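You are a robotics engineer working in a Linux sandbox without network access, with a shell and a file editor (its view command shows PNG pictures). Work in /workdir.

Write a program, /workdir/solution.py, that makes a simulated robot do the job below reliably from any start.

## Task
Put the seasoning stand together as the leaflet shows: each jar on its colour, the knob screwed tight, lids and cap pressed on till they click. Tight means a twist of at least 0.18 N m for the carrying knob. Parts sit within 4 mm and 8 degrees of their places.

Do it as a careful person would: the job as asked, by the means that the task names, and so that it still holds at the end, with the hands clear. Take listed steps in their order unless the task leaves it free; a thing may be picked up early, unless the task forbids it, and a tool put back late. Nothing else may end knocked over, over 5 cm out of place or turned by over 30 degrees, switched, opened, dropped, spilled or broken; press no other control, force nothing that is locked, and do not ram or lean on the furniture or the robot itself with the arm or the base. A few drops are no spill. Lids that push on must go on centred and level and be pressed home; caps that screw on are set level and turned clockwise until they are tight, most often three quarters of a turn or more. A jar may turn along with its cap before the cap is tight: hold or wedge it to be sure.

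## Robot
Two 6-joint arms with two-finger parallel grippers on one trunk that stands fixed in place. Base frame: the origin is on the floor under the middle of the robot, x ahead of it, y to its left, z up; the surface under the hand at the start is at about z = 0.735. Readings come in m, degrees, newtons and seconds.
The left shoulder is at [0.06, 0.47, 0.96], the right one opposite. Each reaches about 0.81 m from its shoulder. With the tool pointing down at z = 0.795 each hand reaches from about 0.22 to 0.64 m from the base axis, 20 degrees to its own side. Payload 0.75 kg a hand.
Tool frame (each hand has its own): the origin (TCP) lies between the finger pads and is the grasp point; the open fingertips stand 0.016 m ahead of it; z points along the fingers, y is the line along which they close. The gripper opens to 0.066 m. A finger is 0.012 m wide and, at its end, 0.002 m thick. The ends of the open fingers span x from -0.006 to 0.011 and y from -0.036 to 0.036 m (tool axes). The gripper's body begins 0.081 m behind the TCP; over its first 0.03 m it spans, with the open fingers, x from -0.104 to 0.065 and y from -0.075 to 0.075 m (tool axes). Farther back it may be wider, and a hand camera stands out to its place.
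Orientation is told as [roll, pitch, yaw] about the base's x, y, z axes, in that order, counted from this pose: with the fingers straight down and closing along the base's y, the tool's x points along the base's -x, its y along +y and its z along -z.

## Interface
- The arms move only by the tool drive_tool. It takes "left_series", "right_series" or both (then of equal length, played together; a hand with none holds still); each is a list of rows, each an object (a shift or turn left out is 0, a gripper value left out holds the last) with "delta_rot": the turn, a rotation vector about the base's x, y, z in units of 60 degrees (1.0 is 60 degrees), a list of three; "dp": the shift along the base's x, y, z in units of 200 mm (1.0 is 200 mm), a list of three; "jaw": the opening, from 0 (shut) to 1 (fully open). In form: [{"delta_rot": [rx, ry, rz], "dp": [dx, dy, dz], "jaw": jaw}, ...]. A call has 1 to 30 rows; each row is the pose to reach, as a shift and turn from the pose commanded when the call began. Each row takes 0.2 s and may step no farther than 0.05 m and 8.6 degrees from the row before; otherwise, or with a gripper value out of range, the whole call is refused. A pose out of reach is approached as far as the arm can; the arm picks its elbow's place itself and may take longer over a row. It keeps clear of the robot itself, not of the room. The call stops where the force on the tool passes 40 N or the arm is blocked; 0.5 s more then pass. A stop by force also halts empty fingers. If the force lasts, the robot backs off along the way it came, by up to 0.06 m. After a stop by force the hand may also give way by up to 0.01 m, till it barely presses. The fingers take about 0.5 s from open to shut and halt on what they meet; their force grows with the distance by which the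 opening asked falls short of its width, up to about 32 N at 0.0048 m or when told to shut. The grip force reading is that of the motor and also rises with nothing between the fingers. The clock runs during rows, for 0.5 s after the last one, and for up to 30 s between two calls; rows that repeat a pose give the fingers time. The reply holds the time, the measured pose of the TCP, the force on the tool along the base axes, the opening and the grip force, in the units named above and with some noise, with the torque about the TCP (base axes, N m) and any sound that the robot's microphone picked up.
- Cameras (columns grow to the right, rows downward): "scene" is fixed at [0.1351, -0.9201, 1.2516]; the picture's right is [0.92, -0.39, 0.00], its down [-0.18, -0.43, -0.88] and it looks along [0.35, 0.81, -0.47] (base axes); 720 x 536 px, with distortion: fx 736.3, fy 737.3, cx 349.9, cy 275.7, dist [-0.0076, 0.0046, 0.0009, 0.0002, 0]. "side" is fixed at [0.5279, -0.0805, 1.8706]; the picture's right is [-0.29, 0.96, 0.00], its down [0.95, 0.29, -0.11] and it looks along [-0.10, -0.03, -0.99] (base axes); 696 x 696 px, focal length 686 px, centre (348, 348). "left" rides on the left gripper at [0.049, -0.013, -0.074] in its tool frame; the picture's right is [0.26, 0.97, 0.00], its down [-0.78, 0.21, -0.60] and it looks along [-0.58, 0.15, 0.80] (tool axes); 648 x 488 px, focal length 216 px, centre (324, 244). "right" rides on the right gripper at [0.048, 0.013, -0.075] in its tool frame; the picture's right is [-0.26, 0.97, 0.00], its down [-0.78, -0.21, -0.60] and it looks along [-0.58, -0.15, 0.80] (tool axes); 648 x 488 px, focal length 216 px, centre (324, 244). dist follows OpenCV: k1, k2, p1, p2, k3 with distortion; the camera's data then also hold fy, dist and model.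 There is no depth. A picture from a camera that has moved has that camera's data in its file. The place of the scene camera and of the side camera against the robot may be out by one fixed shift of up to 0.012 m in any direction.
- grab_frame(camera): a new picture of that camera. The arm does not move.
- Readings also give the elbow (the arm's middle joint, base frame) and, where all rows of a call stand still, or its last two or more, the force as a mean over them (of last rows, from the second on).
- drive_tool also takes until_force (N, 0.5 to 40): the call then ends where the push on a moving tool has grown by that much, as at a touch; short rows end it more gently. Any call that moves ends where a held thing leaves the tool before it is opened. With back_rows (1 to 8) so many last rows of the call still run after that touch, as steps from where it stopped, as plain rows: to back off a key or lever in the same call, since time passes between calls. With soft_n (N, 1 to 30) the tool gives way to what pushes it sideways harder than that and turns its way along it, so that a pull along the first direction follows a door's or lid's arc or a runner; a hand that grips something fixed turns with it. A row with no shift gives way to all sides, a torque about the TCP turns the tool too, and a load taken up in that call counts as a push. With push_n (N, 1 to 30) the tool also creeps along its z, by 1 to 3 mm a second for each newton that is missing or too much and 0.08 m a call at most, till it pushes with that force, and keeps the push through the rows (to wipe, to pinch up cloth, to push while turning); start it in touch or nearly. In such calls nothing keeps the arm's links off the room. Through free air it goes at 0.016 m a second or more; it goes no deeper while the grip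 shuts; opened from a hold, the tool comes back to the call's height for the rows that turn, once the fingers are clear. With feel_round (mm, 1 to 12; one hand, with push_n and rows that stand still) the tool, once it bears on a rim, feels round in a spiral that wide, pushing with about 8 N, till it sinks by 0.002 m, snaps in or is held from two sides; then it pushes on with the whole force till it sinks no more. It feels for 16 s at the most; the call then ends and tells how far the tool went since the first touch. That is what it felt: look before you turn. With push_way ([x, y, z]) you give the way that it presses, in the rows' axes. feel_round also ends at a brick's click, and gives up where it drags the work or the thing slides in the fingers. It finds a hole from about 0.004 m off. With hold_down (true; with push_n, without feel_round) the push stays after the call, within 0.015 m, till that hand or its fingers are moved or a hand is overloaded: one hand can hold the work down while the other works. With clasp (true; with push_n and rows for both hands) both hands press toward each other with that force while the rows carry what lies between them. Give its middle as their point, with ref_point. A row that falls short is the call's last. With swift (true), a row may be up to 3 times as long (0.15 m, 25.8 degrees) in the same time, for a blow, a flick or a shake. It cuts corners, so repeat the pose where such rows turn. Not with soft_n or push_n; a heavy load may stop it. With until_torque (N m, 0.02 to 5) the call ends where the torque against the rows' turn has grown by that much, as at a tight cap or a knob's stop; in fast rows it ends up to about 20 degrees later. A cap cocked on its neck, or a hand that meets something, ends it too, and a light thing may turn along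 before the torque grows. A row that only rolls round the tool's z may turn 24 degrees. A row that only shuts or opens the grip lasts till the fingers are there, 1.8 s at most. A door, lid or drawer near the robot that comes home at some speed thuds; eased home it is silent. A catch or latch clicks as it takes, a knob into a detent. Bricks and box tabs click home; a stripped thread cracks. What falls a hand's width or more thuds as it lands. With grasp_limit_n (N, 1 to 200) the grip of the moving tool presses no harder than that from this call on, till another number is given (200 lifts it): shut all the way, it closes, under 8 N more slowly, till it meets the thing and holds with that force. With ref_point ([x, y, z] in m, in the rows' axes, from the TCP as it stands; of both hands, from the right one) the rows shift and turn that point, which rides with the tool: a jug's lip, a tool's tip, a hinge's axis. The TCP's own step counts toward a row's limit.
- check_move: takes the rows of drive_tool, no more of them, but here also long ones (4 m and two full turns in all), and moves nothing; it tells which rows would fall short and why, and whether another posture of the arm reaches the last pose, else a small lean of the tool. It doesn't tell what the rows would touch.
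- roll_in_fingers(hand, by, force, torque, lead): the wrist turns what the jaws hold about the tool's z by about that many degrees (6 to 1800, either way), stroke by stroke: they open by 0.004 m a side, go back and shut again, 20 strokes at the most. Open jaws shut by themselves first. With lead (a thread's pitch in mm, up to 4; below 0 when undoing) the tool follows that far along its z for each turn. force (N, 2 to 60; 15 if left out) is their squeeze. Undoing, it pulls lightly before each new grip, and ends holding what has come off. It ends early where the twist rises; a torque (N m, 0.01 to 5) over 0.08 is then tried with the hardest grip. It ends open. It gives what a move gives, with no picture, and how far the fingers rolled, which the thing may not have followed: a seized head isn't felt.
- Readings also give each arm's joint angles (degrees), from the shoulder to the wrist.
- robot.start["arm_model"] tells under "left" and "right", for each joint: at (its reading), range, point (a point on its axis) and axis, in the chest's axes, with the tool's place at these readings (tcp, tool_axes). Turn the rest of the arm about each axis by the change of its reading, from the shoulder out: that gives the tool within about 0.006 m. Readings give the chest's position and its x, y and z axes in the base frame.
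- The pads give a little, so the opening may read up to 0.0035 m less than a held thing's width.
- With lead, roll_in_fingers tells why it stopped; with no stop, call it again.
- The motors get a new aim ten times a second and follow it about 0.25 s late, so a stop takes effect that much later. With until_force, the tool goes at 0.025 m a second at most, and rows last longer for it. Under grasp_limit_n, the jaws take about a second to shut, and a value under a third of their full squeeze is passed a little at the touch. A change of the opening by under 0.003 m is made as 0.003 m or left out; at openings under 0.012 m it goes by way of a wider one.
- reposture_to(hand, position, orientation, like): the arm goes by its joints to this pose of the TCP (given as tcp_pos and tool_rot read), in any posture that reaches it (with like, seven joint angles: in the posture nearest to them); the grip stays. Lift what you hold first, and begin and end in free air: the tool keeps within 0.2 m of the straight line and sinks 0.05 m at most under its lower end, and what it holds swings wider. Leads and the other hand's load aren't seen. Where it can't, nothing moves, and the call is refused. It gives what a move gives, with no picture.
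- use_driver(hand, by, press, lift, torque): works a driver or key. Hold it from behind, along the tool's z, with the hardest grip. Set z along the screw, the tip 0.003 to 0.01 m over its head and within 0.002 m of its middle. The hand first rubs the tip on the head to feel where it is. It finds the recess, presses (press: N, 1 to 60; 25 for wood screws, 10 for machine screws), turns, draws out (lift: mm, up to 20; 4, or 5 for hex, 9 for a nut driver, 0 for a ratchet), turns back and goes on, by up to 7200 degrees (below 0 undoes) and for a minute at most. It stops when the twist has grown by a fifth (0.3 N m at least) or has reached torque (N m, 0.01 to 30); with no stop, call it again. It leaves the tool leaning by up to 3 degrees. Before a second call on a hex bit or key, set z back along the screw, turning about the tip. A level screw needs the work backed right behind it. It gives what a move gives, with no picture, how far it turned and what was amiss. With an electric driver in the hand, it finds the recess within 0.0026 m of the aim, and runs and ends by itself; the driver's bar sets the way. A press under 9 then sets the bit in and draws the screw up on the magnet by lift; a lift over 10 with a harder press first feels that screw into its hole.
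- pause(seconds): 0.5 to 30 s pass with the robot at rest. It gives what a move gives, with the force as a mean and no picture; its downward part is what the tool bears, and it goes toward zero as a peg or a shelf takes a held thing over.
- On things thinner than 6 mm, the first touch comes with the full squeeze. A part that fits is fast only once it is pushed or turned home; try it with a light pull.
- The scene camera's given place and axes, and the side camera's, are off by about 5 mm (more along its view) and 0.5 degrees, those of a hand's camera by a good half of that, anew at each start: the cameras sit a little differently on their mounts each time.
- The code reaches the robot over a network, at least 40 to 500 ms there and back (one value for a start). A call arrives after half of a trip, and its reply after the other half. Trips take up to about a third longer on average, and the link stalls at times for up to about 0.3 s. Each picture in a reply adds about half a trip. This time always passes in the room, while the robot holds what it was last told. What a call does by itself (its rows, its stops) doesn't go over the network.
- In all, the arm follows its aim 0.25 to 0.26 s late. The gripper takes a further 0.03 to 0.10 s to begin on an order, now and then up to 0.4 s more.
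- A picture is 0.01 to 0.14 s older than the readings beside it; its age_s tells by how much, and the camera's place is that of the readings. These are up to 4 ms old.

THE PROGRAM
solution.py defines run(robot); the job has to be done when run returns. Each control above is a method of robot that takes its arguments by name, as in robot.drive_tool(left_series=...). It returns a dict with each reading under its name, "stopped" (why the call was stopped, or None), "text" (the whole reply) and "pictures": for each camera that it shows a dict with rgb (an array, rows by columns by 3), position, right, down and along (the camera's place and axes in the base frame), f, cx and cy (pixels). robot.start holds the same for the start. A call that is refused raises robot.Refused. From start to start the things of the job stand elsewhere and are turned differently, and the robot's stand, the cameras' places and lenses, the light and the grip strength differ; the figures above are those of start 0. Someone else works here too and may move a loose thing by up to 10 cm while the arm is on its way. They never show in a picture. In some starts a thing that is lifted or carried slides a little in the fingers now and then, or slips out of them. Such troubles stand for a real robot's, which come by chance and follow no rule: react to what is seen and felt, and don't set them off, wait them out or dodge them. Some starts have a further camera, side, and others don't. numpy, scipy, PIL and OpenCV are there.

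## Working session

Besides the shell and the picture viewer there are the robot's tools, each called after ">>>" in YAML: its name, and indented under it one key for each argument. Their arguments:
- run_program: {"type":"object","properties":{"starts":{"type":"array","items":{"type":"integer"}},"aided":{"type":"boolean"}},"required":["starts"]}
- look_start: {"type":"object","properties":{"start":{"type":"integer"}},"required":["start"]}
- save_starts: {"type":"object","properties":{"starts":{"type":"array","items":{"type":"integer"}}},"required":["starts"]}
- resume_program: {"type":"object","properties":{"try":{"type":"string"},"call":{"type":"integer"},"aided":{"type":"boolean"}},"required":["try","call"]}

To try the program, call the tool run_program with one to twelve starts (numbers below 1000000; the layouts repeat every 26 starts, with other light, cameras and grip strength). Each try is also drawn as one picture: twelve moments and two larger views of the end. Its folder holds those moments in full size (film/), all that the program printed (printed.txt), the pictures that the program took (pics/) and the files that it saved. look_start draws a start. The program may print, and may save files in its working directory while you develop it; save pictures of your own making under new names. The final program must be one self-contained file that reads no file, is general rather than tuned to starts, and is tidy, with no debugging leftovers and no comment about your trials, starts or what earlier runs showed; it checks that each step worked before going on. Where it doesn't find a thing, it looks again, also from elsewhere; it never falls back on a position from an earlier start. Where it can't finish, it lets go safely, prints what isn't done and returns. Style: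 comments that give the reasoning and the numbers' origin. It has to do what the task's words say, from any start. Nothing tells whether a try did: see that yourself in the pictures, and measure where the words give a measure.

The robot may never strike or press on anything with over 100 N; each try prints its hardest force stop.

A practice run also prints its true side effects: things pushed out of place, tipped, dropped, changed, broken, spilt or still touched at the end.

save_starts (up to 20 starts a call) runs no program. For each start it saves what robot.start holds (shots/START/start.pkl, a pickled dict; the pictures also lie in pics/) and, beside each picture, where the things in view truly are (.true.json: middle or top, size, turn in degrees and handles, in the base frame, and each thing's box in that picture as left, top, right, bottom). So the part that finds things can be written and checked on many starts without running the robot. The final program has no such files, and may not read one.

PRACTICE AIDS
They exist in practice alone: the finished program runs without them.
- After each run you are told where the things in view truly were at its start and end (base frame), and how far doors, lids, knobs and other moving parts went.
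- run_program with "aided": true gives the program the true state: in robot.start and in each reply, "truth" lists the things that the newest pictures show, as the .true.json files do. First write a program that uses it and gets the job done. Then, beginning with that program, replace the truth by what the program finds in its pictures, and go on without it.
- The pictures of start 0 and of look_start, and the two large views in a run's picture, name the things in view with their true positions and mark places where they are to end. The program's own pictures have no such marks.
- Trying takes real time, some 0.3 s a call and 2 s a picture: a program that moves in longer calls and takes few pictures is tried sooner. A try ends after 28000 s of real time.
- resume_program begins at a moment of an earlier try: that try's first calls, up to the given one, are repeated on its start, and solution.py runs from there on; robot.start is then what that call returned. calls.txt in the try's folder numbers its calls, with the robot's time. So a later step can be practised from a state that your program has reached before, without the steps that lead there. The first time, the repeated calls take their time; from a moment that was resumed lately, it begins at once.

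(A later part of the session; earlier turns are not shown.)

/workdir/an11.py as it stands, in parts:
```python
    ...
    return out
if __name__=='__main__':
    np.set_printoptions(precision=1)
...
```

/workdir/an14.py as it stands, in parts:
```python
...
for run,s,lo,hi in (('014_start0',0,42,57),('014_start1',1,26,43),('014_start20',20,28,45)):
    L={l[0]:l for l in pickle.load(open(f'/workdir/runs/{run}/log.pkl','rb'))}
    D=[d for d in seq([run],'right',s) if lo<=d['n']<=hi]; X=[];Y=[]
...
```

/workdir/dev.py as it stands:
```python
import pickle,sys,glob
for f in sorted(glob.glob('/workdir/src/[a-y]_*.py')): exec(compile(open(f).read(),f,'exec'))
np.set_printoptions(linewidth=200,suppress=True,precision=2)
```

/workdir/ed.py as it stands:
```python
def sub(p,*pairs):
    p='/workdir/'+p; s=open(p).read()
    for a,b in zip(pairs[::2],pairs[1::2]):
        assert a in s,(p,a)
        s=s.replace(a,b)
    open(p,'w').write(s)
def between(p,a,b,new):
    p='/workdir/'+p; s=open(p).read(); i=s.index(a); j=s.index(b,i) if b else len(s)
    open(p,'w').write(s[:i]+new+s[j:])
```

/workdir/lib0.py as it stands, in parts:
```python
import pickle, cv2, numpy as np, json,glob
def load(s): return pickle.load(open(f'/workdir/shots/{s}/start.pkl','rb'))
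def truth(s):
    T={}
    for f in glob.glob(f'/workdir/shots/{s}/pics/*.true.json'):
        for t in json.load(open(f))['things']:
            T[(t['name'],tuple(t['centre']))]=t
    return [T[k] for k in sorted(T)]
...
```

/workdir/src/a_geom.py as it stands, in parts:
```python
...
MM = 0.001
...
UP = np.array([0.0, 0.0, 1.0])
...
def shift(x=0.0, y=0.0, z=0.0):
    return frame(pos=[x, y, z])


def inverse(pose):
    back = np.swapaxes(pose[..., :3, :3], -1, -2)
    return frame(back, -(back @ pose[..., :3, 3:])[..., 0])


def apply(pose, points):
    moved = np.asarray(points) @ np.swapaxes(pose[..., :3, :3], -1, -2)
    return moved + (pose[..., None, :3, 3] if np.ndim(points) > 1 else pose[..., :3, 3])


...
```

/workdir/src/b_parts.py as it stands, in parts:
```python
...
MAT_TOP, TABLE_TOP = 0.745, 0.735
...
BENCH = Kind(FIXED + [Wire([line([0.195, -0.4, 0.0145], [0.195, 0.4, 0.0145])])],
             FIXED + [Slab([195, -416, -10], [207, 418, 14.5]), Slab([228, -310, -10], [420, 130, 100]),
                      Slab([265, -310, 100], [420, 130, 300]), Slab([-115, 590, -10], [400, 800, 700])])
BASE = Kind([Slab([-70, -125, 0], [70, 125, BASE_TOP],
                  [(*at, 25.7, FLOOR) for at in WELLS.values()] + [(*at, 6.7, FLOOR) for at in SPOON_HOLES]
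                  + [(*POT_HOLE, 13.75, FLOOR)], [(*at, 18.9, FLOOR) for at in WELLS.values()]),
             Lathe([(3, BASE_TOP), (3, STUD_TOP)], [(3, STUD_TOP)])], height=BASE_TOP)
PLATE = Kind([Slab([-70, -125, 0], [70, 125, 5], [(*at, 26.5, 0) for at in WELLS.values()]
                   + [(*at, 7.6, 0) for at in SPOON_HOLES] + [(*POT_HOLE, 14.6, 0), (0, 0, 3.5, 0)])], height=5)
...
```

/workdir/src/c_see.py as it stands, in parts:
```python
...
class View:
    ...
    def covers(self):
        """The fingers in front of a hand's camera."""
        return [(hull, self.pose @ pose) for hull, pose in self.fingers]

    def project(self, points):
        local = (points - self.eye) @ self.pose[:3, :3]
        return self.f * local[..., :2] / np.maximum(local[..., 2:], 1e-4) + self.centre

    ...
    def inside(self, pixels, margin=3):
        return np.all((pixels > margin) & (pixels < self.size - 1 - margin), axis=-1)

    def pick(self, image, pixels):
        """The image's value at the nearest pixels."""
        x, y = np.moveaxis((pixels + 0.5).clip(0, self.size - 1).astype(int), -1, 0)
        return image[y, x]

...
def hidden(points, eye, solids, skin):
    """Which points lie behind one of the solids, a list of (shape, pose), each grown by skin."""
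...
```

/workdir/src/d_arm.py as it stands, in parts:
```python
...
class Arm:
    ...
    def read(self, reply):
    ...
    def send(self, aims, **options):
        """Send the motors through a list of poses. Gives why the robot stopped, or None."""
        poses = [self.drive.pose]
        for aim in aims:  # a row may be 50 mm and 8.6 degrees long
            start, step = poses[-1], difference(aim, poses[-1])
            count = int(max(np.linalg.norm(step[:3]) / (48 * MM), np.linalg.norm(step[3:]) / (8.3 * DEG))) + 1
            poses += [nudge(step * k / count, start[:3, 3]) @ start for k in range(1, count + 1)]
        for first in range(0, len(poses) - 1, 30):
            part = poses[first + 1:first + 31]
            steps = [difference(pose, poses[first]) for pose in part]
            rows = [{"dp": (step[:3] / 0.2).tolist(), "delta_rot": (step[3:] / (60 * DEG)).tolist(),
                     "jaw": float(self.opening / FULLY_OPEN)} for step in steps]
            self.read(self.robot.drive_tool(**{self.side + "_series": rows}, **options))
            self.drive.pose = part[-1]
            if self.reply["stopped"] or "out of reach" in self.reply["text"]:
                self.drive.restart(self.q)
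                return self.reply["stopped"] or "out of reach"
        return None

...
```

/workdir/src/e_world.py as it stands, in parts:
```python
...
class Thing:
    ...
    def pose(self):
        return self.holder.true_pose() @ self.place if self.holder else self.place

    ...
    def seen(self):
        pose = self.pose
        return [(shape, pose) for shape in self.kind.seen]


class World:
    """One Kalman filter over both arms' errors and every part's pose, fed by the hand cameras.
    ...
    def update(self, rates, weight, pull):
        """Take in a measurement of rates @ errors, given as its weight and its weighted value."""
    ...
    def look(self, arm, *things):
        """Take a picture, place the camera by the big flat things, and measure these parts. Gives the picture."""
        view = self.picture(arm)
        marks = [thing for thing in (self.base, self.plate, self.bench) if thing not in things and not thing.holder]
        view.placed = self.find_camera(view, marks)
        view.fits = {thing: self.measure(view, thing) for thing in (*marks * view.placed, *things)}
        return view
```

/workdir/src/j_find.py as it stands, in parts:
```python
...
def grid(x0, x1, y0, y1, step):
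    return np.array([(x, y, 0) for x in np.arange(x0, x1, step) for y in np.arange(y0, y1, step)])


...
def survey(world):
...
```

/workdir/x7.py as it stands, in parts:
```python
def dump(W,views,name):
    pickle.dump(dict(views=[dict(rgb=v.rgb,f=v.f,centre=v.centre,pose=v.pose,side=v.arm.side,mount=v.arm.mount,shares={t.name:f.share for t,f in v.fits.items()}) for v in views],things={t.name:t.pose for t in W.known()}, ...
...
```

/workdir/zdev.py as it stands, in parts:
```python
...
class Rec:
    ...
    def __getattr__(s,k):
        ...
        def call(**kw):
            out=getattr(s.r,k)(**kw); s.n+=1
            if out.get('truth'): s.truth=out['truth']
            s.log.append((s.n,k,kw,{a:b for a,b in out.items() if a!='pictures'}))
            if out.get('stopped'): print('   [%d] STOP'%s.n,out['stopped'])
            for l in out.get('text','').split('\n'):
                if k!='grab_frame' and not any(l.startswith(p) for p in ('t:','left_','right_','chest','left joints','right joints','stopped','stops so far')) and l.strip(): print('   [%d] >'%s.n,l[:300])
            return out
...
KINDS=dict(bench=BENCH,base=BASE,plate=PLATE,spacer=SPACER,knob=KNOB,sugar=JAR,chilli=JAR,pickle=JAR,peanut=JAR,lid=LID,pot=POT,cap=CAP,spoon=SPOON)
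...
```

```bash
cd /workdir; export OMP_NUM_THREADS=1 OPENBLAS_NUM_THREADS=1; ls runs/015_start68/pics | tr '\n' ' '; cat > rp.py <<'E'
from dev import *
import dev,lib0,json,os,time
exec(open('/workdir/zdev.py').read(),dev.__dict__); dev.World.look=dev._look
from dev import *
def pic(d,n,cam):
    p=json.load(open(f'{d}/pics/{n:03d}_{cam}.json')); p['rgb']=cv2.imread(f'{d}/pics/{n:03d}_{cam}.png')[...,::-1]; return p
class Replay:
    "gives the logged pictures in turn; moves only advance to the readings of the next picture"
    def __init__(s,run):
        s.d=d='/workdir/runs/'+run; s.L=pickle.load(open(d+'/log.pkl','rb')); s.n=0
        s.start=pickle.load(open(d+'/start.pkl','rb')) if os.path.exists(d+'/start.pkl') else None
        s.shots=[l for l in s.L if l[1]=='grab_frame']
    def goto(s,W,l):
        a=getattr(W,l[2]['camera']); a.read([m for m in s.L if m[0]<l[0] and m[1]=='drive_tool' and a.side+'_series' in m[2]][-1][3]); s.n=l[0]; return a
    def grab_frame(s,camera): return {'pictures':{camera:pic(s.d,s.n+1,camera)}}
def start_of(R):
    # readings at the start were not logged: take the camera's place as the tool's
    st=dict(R.L[0][3]); st['pictures']={c:pic(R.d,0,c) for c in ('left','right','scene')}; return st
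def replay_survey(run):
    R=Replay(run); R.start=start_of(R)
    for side in ('left','right'):   # seat the camera on the first picture of that hand instead
        l=next(l for l in R.shots if l[2]['camera']==side); R.start['pictures'][side]=pic(R.d,l[0]+1,side)
        R.start.update({k:v for k,v in [m for m in R.L if m[0]<l[0] and m[1]=='drive_tool' and side+'_series' in m[2]][-1][3].items() if k.startswith(side)})
    W=World(R)
    def lr(W,P):
        V=[]
        for l in R.shots[:10]:
            v=W.look(R.goto(W,l)); V.append((v,inverse(W.bench.pose)@v.pose))
        for v,p in V: v.pose=W.bench.pose@p
        raise StopIteration([v for v,_ in V if v.placed])
    dev.look_round=lr
    try: survey(W)
    except StopIteration as e: return W,e.args[0]
if __name__=='__main__':
  for run in sys.argv[1:]:
    t0=time.time(); W,V=replay_survey(run)
    print(run,' '.join('%s%d/%d/%d'%(v.arm.side[0],*[v.fits[t].share*100 for t in W.things[:3]]) for v in V),W.bench.pose[:2,3]/MM,'%.0fs'%(time.time()-t0))
    for v in V: v.arm=v.fits=None
    W.robot=W.left.robot=W.right.robot=None
    pickle.dump((W,V),open(f'/workdir/runs/{run}/wv.pkl','wb'))
E
python rp.py $(cd runs; ls -d 015*)
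```

```text
000_left.json 000_left.png 000_right.json 000_right.png 000_scene.json 000_scene.png 000_side.json 000_side.png 004_right.json 004_right.png 006_right.json 006_right.png 009_right.json 009_right.png 011_right.json 011_right.png 014_right.json 014_right.png 016_right.json 016_right.png 019_right.json 019_right.png 023_left.json 023_left.png 025_left.json 025_left.png 028_left.json 028_left.png Traceback (most recent call last):
  File "/workdir/rp.py", line 36, in <module>
    t0=time.time(); W,V=replay_survey(run)
                        ~~~~~~~~~~~~~^^^^^
  File "/workdir/rp.py", line 22, in replay_survey
    l=next(l for l in R.shots if l[2]['camera']==side); R.start['pictures'][side]=pic(R.d,l[0]+1,side)
                                                                                  ~~~^^^^^^^^^^^^^^^^^
  File "/workdir/rp.py", line 6, in pic
    p=json.load(open(f'{d}/pics/{n:03d}_{cam}.json')); p['rgb']=cv2.imread(f'{d}/pics/{n:03d}_{cam}.png')[...,::-1]; return p
                ~~~~^^^^^^^^^^^^^^^^^^^^^^^^^^^^^^^^
FileNotFoundError: [Errno 2] No such file or directory: '/workdir/runs/015_start54/pics/013_right.json'
```

```bash
cd /workdir; export OMP_NUM_THREADS=1 OPENBLAS_NUM_THREADS=1; python - <<'E'
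from ed import *
sub('rp.py',"""        s.shots=[l for l in s.L if l[1]=='grab_frame']
""","""        s.shots=[l for l in s.L if l[1]=='grab_frame']
        s.num=dict(zip([l[0] for l in s.shots],sorted(k for k in (int(os.path.basename(f).split('_')[0]) for f in glob.glob(d+'/pics/*.json') if 'true' not in f) if k)))
""","pic(s.d,s.n+1,camera)","pic(s.d,s.num[s.n],camera)","pic(R.d,l[0]+1,side)","pic(R.d,R.num[l[0]],side)")
E
python rp.py $(cd runs; ls -d 015*)
```

```text
Traceback (most recent call last):
  File "/workdir/rp.py", line 37, in <module>
    t0=time.time(); W,V=replay_survey(run)
                        ~~~~~~~~~~~~~^^^^^
  File "/workdir/rp.py", line 33, in replay_survey
    try: survey(W)
         ~~~~~~^^^
  File "/workdir/src/j_find.py", line 66, in survey
    return look_round(world, [apply(bench.pose, [x * MM, y * MM, 0])[:2] for x, y in places])
  File "/workdir/rp.py", line 29, in lr
    v=W.look(R.goto(W,l)); V.append((v,inverse(W.bench.pose)@v.pose))
  File "/workdir/src/e_world.py", line 183, in look
    view.fits = {thing: self.measure(view, thing) for thing in (*marks * view.placed, *things)}
                                                                 ~~~~~~^~~~~~~~~~~~~
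TypeError: can't multiply sequence by non-int of type 'numpy.bool'
```

```bash
cd /workdir; export OMP_NUM_THREADS=1 OPENBLAS_NUM_THREADS=1; sed -i 's/for thing in (\*marks \* view.placed, \*things)}/for thing in (*(marks if view.placed else ()), *things)}/' src/e_world.py; python rp.py $(cd runs; ls -d 015*)
```

```text
015_start54 l93/90/85 l80/94/76 l98/93/82 l99/92/89 r89/94/89 r95/89/75 r94/86/0 r92/91/0 r86/82/0 r82/89/99 [479.4  39.1] 5s
015_start56 r94/95/76 r82/95/86 r99/92/92 r91/95/75 r95/96/0 r91/97/0 r96/0/0 r89/95/0 l90/95/76 l97/95/80 [477.5 -63.7] 4s
015_start58 r93/91/76 r84/92/76 r90/93/88 r91/93/74 r89/94/0 r84/97/0 r80/91/0 r82/96/97 l89/98/76 l97/97/80 [475.8 -58.4] 4s
015_start59 l93/89/72 l84/91/75 l98/87/81 l92/87/79 l87/91/0 l90/89/0 r91/91/73 r96/0/0 r96/72/0 r99/90/0 [480.9 138.7] 4s
015_start62 l93/96/95 l88/98/77 l96/97/83 l88/96/90 r84/95/89 r92/92/76 r92/95/58 r96/96/0 r86/93/0 r85/96/94 [479.7  -9.4] 5s
015_start65 r93/95/75 r79/97/83 r96/97/88 r94/93/75 r93/94/0 r86/98/0 r94/97/0 r93/96/99 l85/92/73 l86/86/75 [ 533.6 -110.8] 4s
015_start66 l91/90/83 l86/93/74 l98/92/80 l96/89/92 r99/93/90 r97/89/75 r90/93/0 r91/92/0 r85/93/0 r88/95/99 [477.   -8.3] 5s
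015_start67 l90/90/79 l84/90/73 l97/90/79 l93/90/85 r88/96/82 r94/92/78 r95/95/0 r97/96/0 r99/49/0 r98/95/89 [483.9  -2.2] 5s
015_start68 r90/91/74 r98/91/86 r95/87/72 r93/91/0 r91/91/0 r90/99/0 r82/95/86 l88/95/76 l95/97/86 l94/95/91 [477.1 -55.9] 4s
015_start69 r93/96/77 r98/94/90 r93/92/76 r96/97/0 r91/97/0 r91/83/0 r85/97/99 l89/98/76 l98/97/81 l94/95/95 [483.4 -53.5] 4s
015_start70 r91/94/76 r77/95/87 r96/95/92 r93/94/78 r88/93/0 r83/97/0 r84/0/0 r85/96/90 l85/92/72 l98/93/77 [ 486.1 -111.5] 5s
015_start75 l92/95/90 l87/97/77 l96/96/79 l89/95/91 r90/92/83 r93/92/72 r93/94/0 r94/94/0 r97/97/0 r97/96/95 [481.4 -54.6] 5s
```

```bash
cd /workdir; export OMP_NUM_THREADS=1 OPENBLAS_NUM_THREADS=1; cat > fl.py <<'E'
from rp import *
def loadwv(run):
    W,V=pickle.load(open(f'/workdir/runs/{run}/wv.pkl','rb')); s=int(run.split('start')[1])
    for t,k in zip(W.things,(BENCH,BASE,PLATE)): t.kind=k
    T=lib0.truth(s%26); pl=next(t for t in T if 'plate' in t['name'])['centre']; M=W.bench.pose@shift(-pl[0]+0.1129,-pl[1]+0.2847,-MAT_TOP); out=[]
    for t in T:
        n=next(k for k in KINDS if k in t['name'] and k!='base'); out.append((n,apply(M,t['centre']),t['tilt'],t['yaw']))
    return W,V,out
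RUNS=sorted(os.path.basename(os.path.dirname(f)) for f in glob.glob('/workdir/runs/*/wv.pkl'))
E
cat > f4.py <<'E'
from fl import *
rows=[]
names=['spacer','knob','sugar','chilli','pickle','peanut','lid','pot']
for run in RUNS:
    W,V,T=loadwv(run); row=[]
    for n in names:
        _,c,_,_=[t for t in T if t[0]==n][-1]; cand=[]
        for v in V:
            u=v.project(c)
            if v.inside(u,15) and not hidden(c[None],v.eye,v.covers(),3*MM)[0]: cand.append((np.linalg.norm(c-v.eye),v,u))
        cand.sort(key=lambda x:x[0])
        for k in (0,1,3):
            if k<len(cand):
                d,v,u=cand[k]; r=int(0.055*216/d); row.append(cv2.resize(cv2.getRectSubPix(v.rgb,(2*r,2*r),tuple(map(float,u))),(72,72),interpolation=cv2.INTER_CUBIC))
            else: row.append(np.zeros((72,72,3),np.uint8))
    rows.append(np.hstack(row))
cv2.imwrite('v/a.png',np.vstack(rows)[...,::-1])
E
python f4.py
```

```text
(no output)
```

View /workdir/v/a.png

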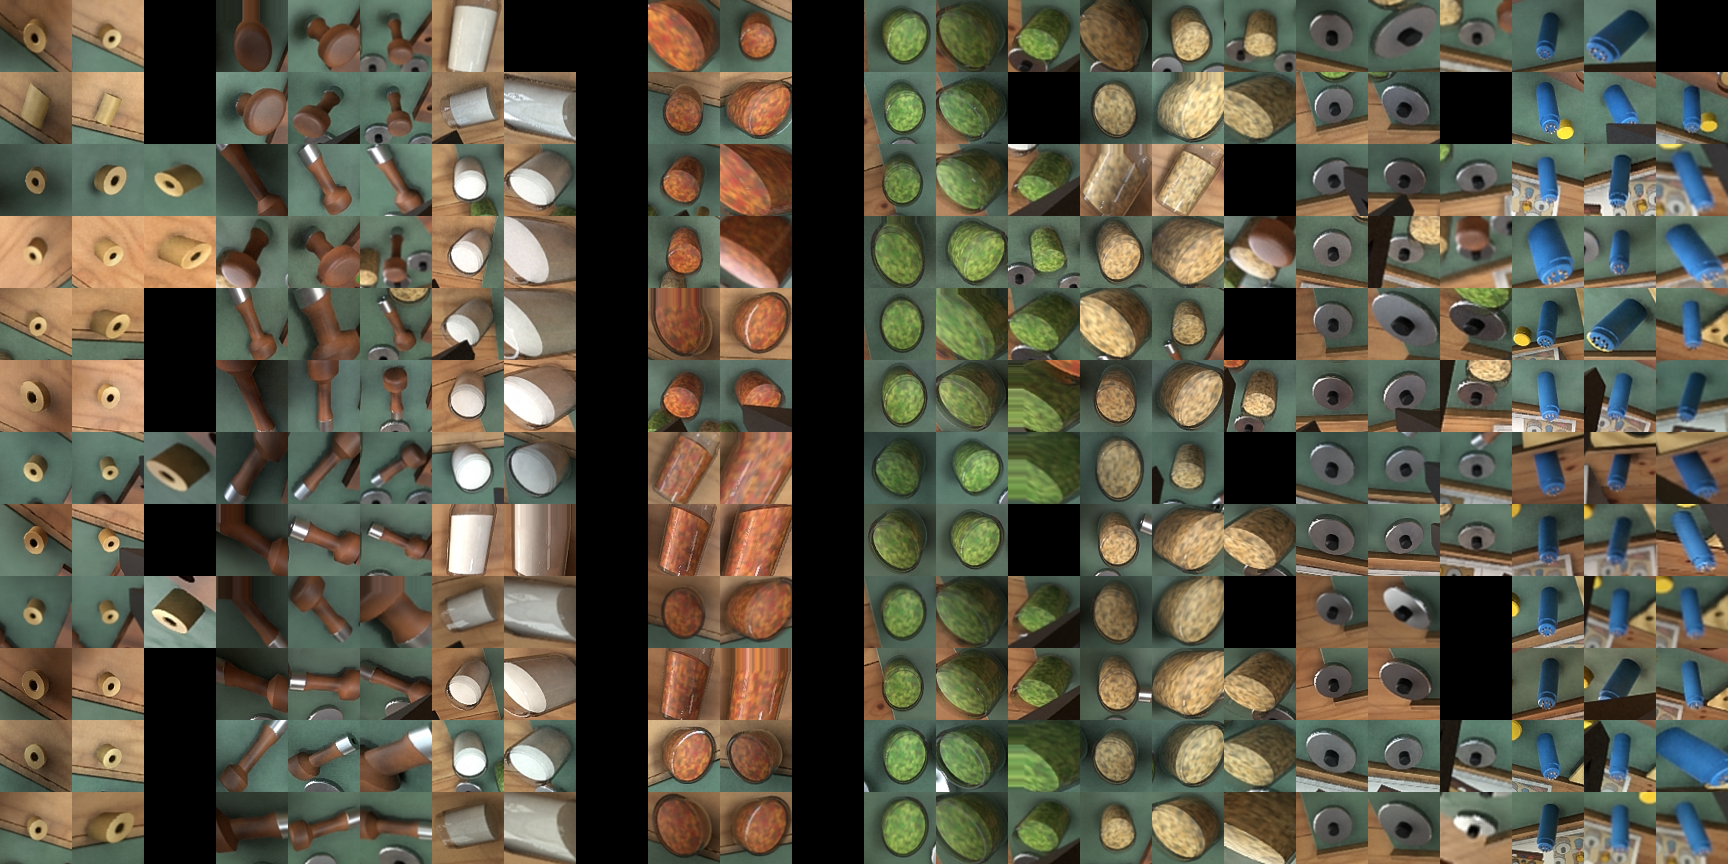

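```bash
cd /workdir; export OMP_NUM_THREADS=1 OPENBLAS_NUM_THREADS=1; cat > f5.py <<'E'
from fl import *
from collections import defaultdict
S=defaultdict(list); rng=np.random.default_rng(0); G=[]
def chroma(c): c=np.log(c+4.0); return np.stack([c[...,0]-c[...,1],c[...,2]-c[...,1],c[...,1]],-1)
for run in RUNS:
    W,V,T=loadwv(run)
    for v in V:
        im=chroma(cv2.GaussianBlur(v.smooth,(0,0),1.0))
        P=apply(W.bench.pose,grid(-0.08,0.19,-0.41,0.41,0.01)); P=P[v.inside(v.project(P))]; P=P[~hidden(P,v.eye,v.covers()+W.base.seen()+W.plate.seen(),3*MM)]
        mat=np.median(v.pick(im,v.project(P)),0); G.append(mat)
        P=apply(W.bench.pose,grid(-0.22,-0.1,-0.55,0.41,0.01))-0.01*UP; P=P[v.inside(v.project(P))]; P=P[~hidden(P,v.eye,v.covers(),3*MM)]
        if len(P)>20: S['table'].append(np.median(v.pick(im,v.project(P)),0)-mat)
        for n,c,tilt,yaw in T:
            if n in('plate',): continue
            P=c+rng.normal(0,0.003,(20,3))
            if n=='lid': a=rng.uniform(0,7,20); P=c+np.c_[0.02*np.cos(a),0.02*np.sin(a),0*a-0.003]
            if n=='spoon': P=c+[0,0,0.035]+rng.normal(0,0.002,(20,3))
            if v.inside(v.project(c),10) and not hidden(c[None],v.eye,v.covers(),8*MM)[0] and np.linalg.norm(c-v.eye)<0.45: S[n].append(np.median(v.pick(im,v.project(P)),0)-mat)
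print('mat',np.percentile(G,[2,50,98],axis=0).T.round(2).tolist())
for n,x in S.items(): print(n,len(x),np.percentile(x,[8,50,92],axis=0).T.round(2).tolist())
E
python f5.py
```

```text
mat [[-0.28, -0.21, -0.09], [-0.19, -0.14, -0.11], [4.51, 4.7, 4.88]]
table 60 [[0.43, 0.47, 0.49], [-0.21, -0.19, -0.15], [0.17, 0.36, 0.51]]
spoon 56 [[0.45, 0.53, 0.59], [-0.62, -0.49, -0.35], [-0.6, -0.45, 0.14]]
lid 162 [[0.2, 0.24, 0.31], [0.09, 0.13, 0.17], [-0.44, -0.09, 0.11]]
pot 33 [[-0.59, -0.52, -0.32], [0.38, 0.48, 0.59], [-0.77, -0.52, -0.01]]
knob 64 [[0.51, 0.57, 0.69], [-0.32, -0.11, -0.02], [-1.1, -0.38, -0.19]]
peanut 41 [[0.32, 0.35, 0.4], [-0.25, -0.16, -0.12], [-0.03, 0.39, 0.54]]
spacer 29 [[0.35, 0.39, 0.49], [-0.43, -0.25, -0.17], [-0.74, 0.3, 0.48]]
chilli 24 [[0.62, 0.68, 0.81], [-0.32, -0.19, -0.12], [-0.43, -0.1, 0.15]]
pickle 42 [[-0.05, 0.03, 0.07], [-0.57, -0.44, -0.38], [-0.26, 0.21, 0.37]]
sugar 22 [[0.19, 0.22, 0.28], [0.04, 0.11, 0.13], [0.17, 0.63, 0.72]]
```

```bash
cd /workdir && ls && wc -l src/*.py *.py && cat src/a_geom.py src/b_parts.py
```

```text
E.pkl
V.pkl
V2.pkl
VS0.pkl
__pycache__
an1.py
an10.py
an11.py
an12.py
an13.py
an14.py
an2.py
an3.py
an4.py
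an5.py
an6.py
an7.py
an8.py
an9.py
ba.py
ba2.py
ba3.py
ba4.py
cal1.py
crop.py
dev.py
e1.py
e2.py
ed.py
exp.py
f1.py
f2.py
f3.py
f4.py
f5.py
fl.py
kin.py
lib0.py
m1.py
m2.py
mk.sh
mont.py
pics
plot.py
rp.py
runs
shots
solution.py
src
start0
t1.py
t2.py
t3.py
t4.py
v
x1.py
x2.py
x3.py
x4.py
x5.py
x6.py
x7.py
xlib.py
zdev.py
   239 src/a_geom.py
   112 src/b_parts.py
   181 src/c_see.py
   232 src/d_arm.py
   184 src/e_world.py
   128 src/f_plan.py
   161 src/g_grip.py
   140 src/h_hand.py
    79 src/i_screw.py
    66 src/j_find.py
    20 an1.py
     9 an10.py
    25 an11.py
    28 an12.py
    16 an13.py
    10 an14.py
    19 an2.py
    17 an3.py
    18 an4.py
    10 an5.py
    10 an6.py
    16 an7.py
    17 an8.py
    17 an9.py
    51 ba.py
    12 ba2.py
    10 ba3.py
    32 ba4.py
    40 cal1.py
    17 crop.py
     3 dev.py
    18 e1.py
     9 e2.py
     9 ed.py
    16 exp.py
    13 f1.py
    29 f2.py
    48 f3.py
    17 f4.py
    20 f5.py
     9 fl.py
    58 kin.py
    21 lib0.py
     9 m1.py
    18 m2.py
    10 mont.py
    11 plot.py
    41 rp.py
  1592 solution.py
    21 t1.py
    16 t2.py
     7 t3.py
    10 t4.py
    38 x1.py
    15 x2.py
    27 x3.py
    19 x4.py
     8 x5.py
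    31 x6.py
     5 x7.py
    17 xlib.py
    75 zdev.py
  4156 total
import itertools
from collections import namedtuple
from functools import cached_property

import cv2
import numpy as np
from scipy import ndimage
from scipy.spatial import ConvexHull
from scipy.spatial.transform import Rotation

MM = 0.001
DEG = np.pi / 180
UP = np.array([0.0, 0.0, 1.0])


# ---------------------------------------------------------------- poses (4 x 4 matrices)

def frame(rot=np.eye(3), pos=(0, 0, 0)):
    """A pose, or a stack of poses."""
    pose = np.zeros(np.broadcast_shapes(np.shape(rot)[:-2], np.shape(pos)[:-1]) + (4, 4))
    pose[..., :3, :3], pose[..., :3, 3], pose[..., 3, 3] = rot, pos, 1
    return pose


def shift(x=0.0, y=0.0, z=0.0):
    return frame(pos=[x, y, z])


def inverse(pose):
    back = np.swapaxes(pose[..., :3, :3], -1, -2)
    return frame(back, -(back @ pose[..., :3, 3:])[..., 0])


def apply(pose, points):
    moved = np.asarray(points) @ np.swapaxes(pose[..., :3, :3], -1, -2)
    return moved + (pose[..., None, :3, 3] if np.ndim(points) > 1 else pose[..., :3, 3])


def unit(v):
    return v / (np.linalg.norm(v, axis=-1, keepdims=True) + 1e-12)


def turn(vector):
    return cv2.Rodrigues(np.asarray(vector, float))[0]


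def turn_of(rot):
    return Rotation.from_matrix(rot).as_rotvec()


def spin(angles, i, j):
    rots = np.zeros(np.shape(angles) + (3, 3)) + np.eye(3)
    rots[..., i, i] = rots[..., j, j] = np.cos(angles)
    rots[..., j, i] = np.sin(angles)
    rots[..., i, j] = -np.sin(angles)
    return rots


def rot_y(angles):
    return spin(angles, 2, 0)


def rot_z(angles):
    return spin(angles, 0, 1)


def wrap(a):
    return (a + np.pi) % (2 * np.pi) - np.pi


def angle_between(a, b):
    return np.arctan2(np.linalg.norm(np.cross(a, b)), np.dot(a, b))


def swing(a, b):
    """The shortest rotation that takes direction a to direction b."""
    return turn(unit(np.cross(a, b) + [1e-9, 0, 0]) * angle_between(a, b))


def nudge(step, pivot):
    """The motion that turns by step[3:] about a pivot and shifts it by step[:3]."""
    rot = turn(step[3:])
    return frame(rot, pivot + step[:3] - rot @ pivot)


def difference(goal, pose):
    """Shift of the origin and rotation vector that take pose to goal."""
    return np.r_[goal[:3, 3] - pose[:3, 3], turn_of(goal[:3, :3] @ pose[:3, :3].T)]


def spread(shifts, turns, axes=np.eye(3)):
    """A 6 x 6 covariance from standard deviations along and about the given axes."""
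    root = np.kron(np.eye(2), axes) * np.r_[np.ones(3) * shifts, np.ones(3) * turns]
    return root @ root.T


def carry(old, new):
    """The matrix that takes a small motion told about one pivot to the same motion about another."""
    matrix = np.eye(6)
    matrix[:3, 3:] = np.cross(np.eye(3), new - old).T
    return matrix


# ---------------------------------------------------------------- shapes
# Each shape can tell its edges (for the cameras), which lines of sight it blocks, and how far
# points are from it (for keeping clear). Edges are rows of point and step to the next point.

EDGE_STEP = 1.0 * MM


def circle(x, y, z, radius):
    count = max(16, int(2 * np.pi * radius / EDGE_STEP))
    a = np.arange(count) * 2 * np.pi / count
    step = 2 * np.pi * radius / count
    return np.c_[x + radius * np.cos(a), y + radius * np.sin(a), z + 0 * a,
                 -step * np.sin(a), step * np.cos(a), 0 * a]


def line(a, b):
    a, b = np.asarray(a, float), np.asarray(b, float)
    count = max(2, int(np.linalg.norm(b - a) / EDGE_STEP))
    return np.c_[a + np.outer(np.arange(count) + 0.5, b - a) / count, np.tile((b - a) / count, (count, 1))]


def z_span(points, ray, low, high):
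    """The stretch of each ray (0 at the point, 1 at the eye) that lies between two heights."""
    rise = np.where(np.abs(ray[:, 2]) < 1e-9, 1e-9, ray[:, 2])
    a, b = (low - points[:, 2]) / rise, (high - points[:, 2]) / rise
    return np.maximum(np.minimum(a, b), 0), np.minimum(np.maximum(a, b), 1)


class Lathe:
    """A turned solid, from its profile of (radius, height) in mm, and the rings that show on it."""

    def __init__(self, profile, rings, centre=(0, 0)):
        self.profile = np.array(profile, float) * MM
        self.rings = np.vstack([np.zeros((0, 6))] + [circle(0, 0, z * MM, r * MM) for r, z in rings])
        self.centre = np.r_[centre, 0] * MM
        self.bands = [(a, b) for a, b in zip(self.profile, self.profile[1:]) if b[1] > a[1]]

    def edges(self, eye):
        eye = eye - self.centre
        found, away, bearing = [self.rings], np.hypot(eye[0], eye[1]), np.arctan2(eye[1], eye[0])
        for (r0, z0), (r1, z1) in self.bands:
            cosine = (r0 + (r1 - r0) * (eye[2] - z0) / (z1 - z0)) / max(away, 1e-6)
            if abs(cosine) < 1:
                for a in bearing + np.arccos(cosine) * np.array([-1, 1]):
                    c, s = np.cos(a), np.sin(a)
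                    found.append(line([r0 * c, r0 * s, z0], [r1 * c, r1 * s, z1]))
        return np.vstack(found) + np.r_[self.centre, 0, 0, 0]

    def blocks(self, points, eye, skin):
        points, ray = points - self.centre, eye - points
        hit = np.zeros(len(points), bool)
        for (r0, z0), (r1, z1) in self.bands:
            t0, t1 = z_span(points, ray, z0 + 0.1 * MM, z1 - 0.1 * MM)
            slope = (r1 - r0) / (z1 - z0)
            radius, growth = r0 + skin + slope * (points[:, 2] - z0), slope * ray[:, 2]
            a = ray[:, 0] ** 2 + ray[:, 1] ** 2 - growth ** 2
            b = points[:, 0] * ray[:, 0] + points[:, 1] * ray[:, 1] - radius * growth
            c = points[:, 0] ** 2 + points[:, 1] ** 2 - radius ** 2
            for t in (t0, t1, np.clip(-b / np.where(a > 1e-12, a, 1e-12), t0, t1)):
                hit |= (t0 < t1) & (a * t * t + 2 * b * t + c < 0)
        return hit

    def distance(self, points):
        points = points - self.centre
        r, z = np.hypot(points[..., 0], points[..., 1]), points[..., 2]
        best = np.inf
        for (r0, z0), (r1, z1) in self.bands:
            side = r - np.interp(z, [z0, z1], [r0, r1])
            end = np.maximum(z0 - z, z - z1)
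            best = np.minimum(best, np.where((side > 0) & (end > 0), np.hypot(side, end), np.maximum(side, end)))
        return best

    def skin(self):
        """Points on the surface."""
        heights = [(r, z) for (r0, z0), (r1, z1) in self.bands
                   for r, z in np.linspace([r0, z0], [r1, z1], 2 + int((z1 - z0) / (12 * MM)))]
        a = np.arange(12) * np.pi / 6
        return np.vstack([np.c_[r * np.cos(a), r * np.sin(a), z + 0 * a] for r, z in heights]) + self.centre


class Slab:
    """A board (lowest and highest corner, mm) with round holes (x, y, radius, height of the floor)."""

    def __init__(self, low, high, holes=(), discs=(), foot=True):
        self.low, self.high = np.array(low, float) * MM, np.array(high, float) * MM
        self.holes = np.array(holes, float).reshape(-1, 4) * MM
        (x0, y0, z0), (x1, y1, z1) = self.low, self.high
        corners = [(x0, y0), (x1, y0), (x1, y1), (x0, y1), (x0, y0)]
        found = [line([*a, z], [*b, z]) for a, b in zip(corners, corners[1:]) for z in (z1, z0)[:1 + foot]]
        found += [circle(x, y, z, r) for x, y, r, floor in self.holes for z in (z1, floor)]
        found += [circle(*np.array([x, y, z, r]) * MM) for x, y, r, z in discs]
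        self.lines = np.vstack(found)

    def edges(self, eye):
        return self.lines

    def blocks(self, points, eye, skin):
        ray = eye - points
        ray = np.where(np.abs(ray) < 1e-9, 1e-9, ray)
        grow = np.array([skin, skin, -0.1 * MM])
        a, b = (self.low - grow - points) / ray, (self.high + grow - points) / ray
        t0, t1 = np.maximum(np.minimum(a, b).max(1), 0), np.minimum(np.maximum(a, b).min(1), 1)
        hit = t0 < t1
        enter, leave = points + t0[:, None] * ray, points + t1[:, None] * ray
        for x, y, r, floor in self.holes:
            hit &= ~((np.hypot(*(enter[:, :2] - [x, y]).T) < r - skin) & (enter[:, 2] > floor - 0.5 * MM)
                     & (np.hypot(*(leave[:, :2] - [x, y]).T) < r - skin))
        return hit

    def distance(self, points):
        beyond = np.maximum(self.low - points, points - self.high)
        best = np.linalg.norm(np.maximum(beyond, 0), axis=-1) + np.minimum(beyond.max(-1), 0)
        for x, y, r, floor in self.holes:
            inside = r - np.hypot(points[..., 0] - x, points[..., 1] - y)
            best = np.maximum(best, np.minimum(inside, points[..., 2] - floor) if floor > self.low[2] else inside)
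        return best

    def skin(self):
        return np.vstack([self.lines[::12, :3], self.low, self.high])


class Hull:
    """A convex piece of the gripper, from its corners in mm."""

    def __init__(self, corners):
        self.corners = np.array(corners, float) * MM
        self.faces = np.unique(ConvexHull(self.corners).equations.round(7), axis=0)

    def blocks(self, points, eye, skin):
        outside = points @ self.faces[:, :3].T + self.faces[:, 3] - skin
        rate = (eye - points) @ self.faces[:, :3].T
        t = -outside / np.where(np.abs(rate) < 1e-12, 1e-12, rate)
        return np.where(rate < 0, t, 0).max(1).clip(0) < np.where(rate >= 0, t, 1).min(1).clip(None, 1)

    def distance(self, points):
        return (points @ self.faces[:, :3].T + self.faces[:, 3]).max(-1)


# ---------------------------------------------------------------- the kit and the gripper
# Sizes are in mm, measured on the parts. A turned part has its origin in the middle of its foot.
# The bench (the mat and what is fixed round it) has its origin on the mat, where the base is laid out.

MAT_TOP, TABLE_TOP = 0.745, 0.735
CORNERS = [(-1, -1), (-1, 1), (1, -1), (1, 1)]
WELLS = {name: (35 * sx, 56 * sy) for name, (sx, sy) in zip(("sugar", "chilli", "pickle", "peanut"), CORNERS)}
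SPOON_HOLES = [(35 * sx, 108 * sy) for sx, sy in CORNERS]
POT_HOLE = (-46, 0)
COLLARS = [(-37, 254.7 + 60 * k) for k in (-1, 0, 1, 2)]
RAILS = (112.9, 284.7, 16)
BASE_TOP, FLOOR, PLATE_FOOT, PLATE_TOP, STUD_TOP = 19.5, 10, 49.5, 54.5, 67.2


class Wire:
    """Edges with nothing behind them."""

    def __init__(self, rows):
        self.rows = np.vstack(rows)

    def edges(self, eye):
        return self.rows

    def blocks(self, points, eye, skin):
        return np.zeros(len(points), bool)


def drum(radius, low, high, bore=0):
    return Lathe([(radius, low), (radius, high)], [(r, z) for r in (radius, bore) if r for z in (low, high)])


class Kind:
    """What a camera sees of a part, what it is to keep clear of, and its height."""

    def __init__(self, seen, solid=None, height=0):
        self.seen, self.solid, self.height = seen, solid or seen, height * MM
        self.skin = np.vstack([shape.skin() for shape in self.solid])
        self.boxes = [(shape.skin().min(0), shape.skin().max(0)) for shape in self.solid]
        self.middle = (self.skin.min(0) + self.skin.max(0)) / 2
        self.reach = np.linalg.norm(self.skin - self.middle, axis=1).max()


FIXED = [Slab([-86.9, -416.3, -10], [195, 418.7, 0], foot=False)] + [
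    Lathe([(12, 0), (12, 15.5)], [(12, 0), (12, 15.5)], at) for at in COLLARS]
# Also to be kept clear of: the mat's rim, the leaning leaflet (in two steps), the wall at the table's left end.
BENCH = Kind(FIXED + [Wire([line([0.195, -0.4, 0.0145], [0.195, 0.4, 0.0145])])],
             FIXED + [Slab([195, -416, -10], [207, 418, 14.5]), Slab([228, -310, -10], [420, 130, 100]),
                      Slab([265, -310, 100], [420, 130, 300]), Slab([-115, 590, -10], [400, 800, 700])])
BASE = Kind([Slab([-70, -125, 0], [70, 125, BASE_TOP],
                  [(*at, 25.7, FLOOR) for at in WELLS.values()] + [(*at, 6.7, FLOOR) for at in SPOON_HOLES]
                  + [(*POT_HOLE, 13.75, FLOOR)], [(*at, 18.9, FLOOR) for at in WELLS.values()]),
             Lathe([(3, BASE_TOP), (3, STUD_TOP)], [(3, STUD_TOP)])], height=BASE_TOP)
PLATE = Kind([Slab([-70, -125, 0], [70, 125, 5], [(*at, 26.5, 0) for at in WELLS.values()]
                   + [(*at, 7.6, 0) for at in SPOON_HOLES] + [(*POT_HOLE, 14.6, 0), (0, 0, 3.5, 0)])], height=5)
SPACER = Kind([drum(11, 0, 30, 3.5)], height=30)
KNOB = Kind([Lathe([(10.9, 0), (10.9, 18), (7.8, 30), (7.8, 64), (16.8, 69.5), (16.8, 86.2), (14.2, 90)],
                   [(10.9, 0), (10.9, 18), (16.8, 69.5), (16.8, 86.2), (14.2, 90)])], height=90)
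# The glass hardly shows, so a jar is measured by its contents.
JAR = Kind([drum(22.5, 4.2, 55)], [drum(25, 0, 70)], height=70)
LID = Kind([Lathe([(28, 0), (28, 9.6), (7.1, 9.6), (7.1, 23), (1, 25)], [(28, 9.6), (7.1, 9.6), (7.1, 23)])], height=25)
POT = Kind([Lathe([(12.75, 0), (12.75, 60.3), (11.35, 60.3), (11.35, 68.5)],
                  [(12.75, 0), (12.75, 60.3), (11.35, 68.5)])], height=70)
CAP = Kind([Lathe([(15, 0), (15, 17), (13, 19)], [(15, 0), (15, 17), (13, 19)])], height=19)
BOWL = Wire([[[-3 * MM, 12.9 * MM * np.cos(a), (86.5 + 17.2 * np.sin(a)) * MM, 0, -MM * np.sin(a), MM * np.cos(a)]
              for a in np.linspace(-1, np.pi + 1, 80)]])
SPOON = Kind([Lathe([(6, 0), (6, 69)], [(6, 0)]), BOWL],
             [drum(6, 0, 70), Slab([-4.5, -9, 70], [4.5, 9, 104]), Slab([-4.5, -13, 77], [4.5, 13, 97])], height=104)

# A finger's cross-sections in the tool frame: z, lowest and highest x, and how far its inner and
# outer face lie outside half the opening.
FINGER = np.array([[15.4, -1.5, 8.4, 0, 1.8], [-38.6, -21, 19.3, 5.5, 26.1],
                   [-50, -26, 31, 6.6, 30], [-78, -26, 26, 0, 30]])
# Balls (x, y, z, radius) round the rail, the hand camera, the block opposite it, and the wrist.
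BODY = np.array([(x, y, -95, 14) for x in (-10, 10) for y in range(-63, 64, 18)]
                + [(x, y, -84, 15) for x in (32, 50) for y in (-14, 14)]
                + [(x, y, -120, 22) for x in (-87, -62, -35) for y in (-8, 8)]
                + [(0, 0, z, 40) for z in (-128, -160, -200)], float)


def finger_corners(sections, width, side):
    return [(x, side * (width / 2 / MM + y), z) for z, x0, x1, y0, y1 in sections for x in (x0, x1) for y in (y0, y1)]


def finger_hulls(width):
    return [Hull(finger_corners(FINGER[k:k + n], width, side)) for k, n in ((0, 2), (1, 3)) for side in (-1, 1)]


def finger_edges(width):
    """The sharp edges of both fingers; they show the camera where it sits on the hand."""
    def at(x, z, out=0.0):
        return np.array([x, width / 2 / MM + 0.52 + 0.102 * (10 - z) + out, z]) * MM
    near, far, notch = at(8.4, 15.4), at(-1.5, 15.4), at(2.23, -2.22)
    rows = np.vstack([line(near, far), line(far, at(-26.5, -54)), line(near, at(20, -42)),
                      line(at(8.4, 15.4, 1.74), at(19.3, -38.6, 20.6)), line(notch, at(-17.1, -56.2)),
                      line(notch, at(11.7, -48.8)), line(at(-17.1, -56.2), at(15, -56.2))])
    return Wire([rows, rows * [1, -1, 1, 1, -1, 1]])


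def hand_balls(width):
    """Points on the fingers and balls round the rest of the hand (x, y, z, radius in m).

    The farther from the fingertips, the more each is grown: the hand's tilt is less sure than its place.
    """
    heights = np.array([15.4, 12, 8, 4, 0, -5, -11, -18, -25, -32, -39, -50, -62, -75])
    sections = np.array([np.interp(-heights, -FINGER[:, 0], column) for column in FINGER.T]).T
    middles = [(z, (x0 + x1) / 2, (x0 + x1) / 2, y0, y1) for z, x0, x1, y0, y1 in sections]
    points = np.unique([p for side in (-1, 1) for p in finger_corners([*sections, *middles], width, side)], axis=0)
    balls = np.vstack([np.c_[points, np.zeros(len(points))], BODY])
    balls[:, 3] += 0.022 * (15.4 - balls[:, 2])
    return balls * MM
```

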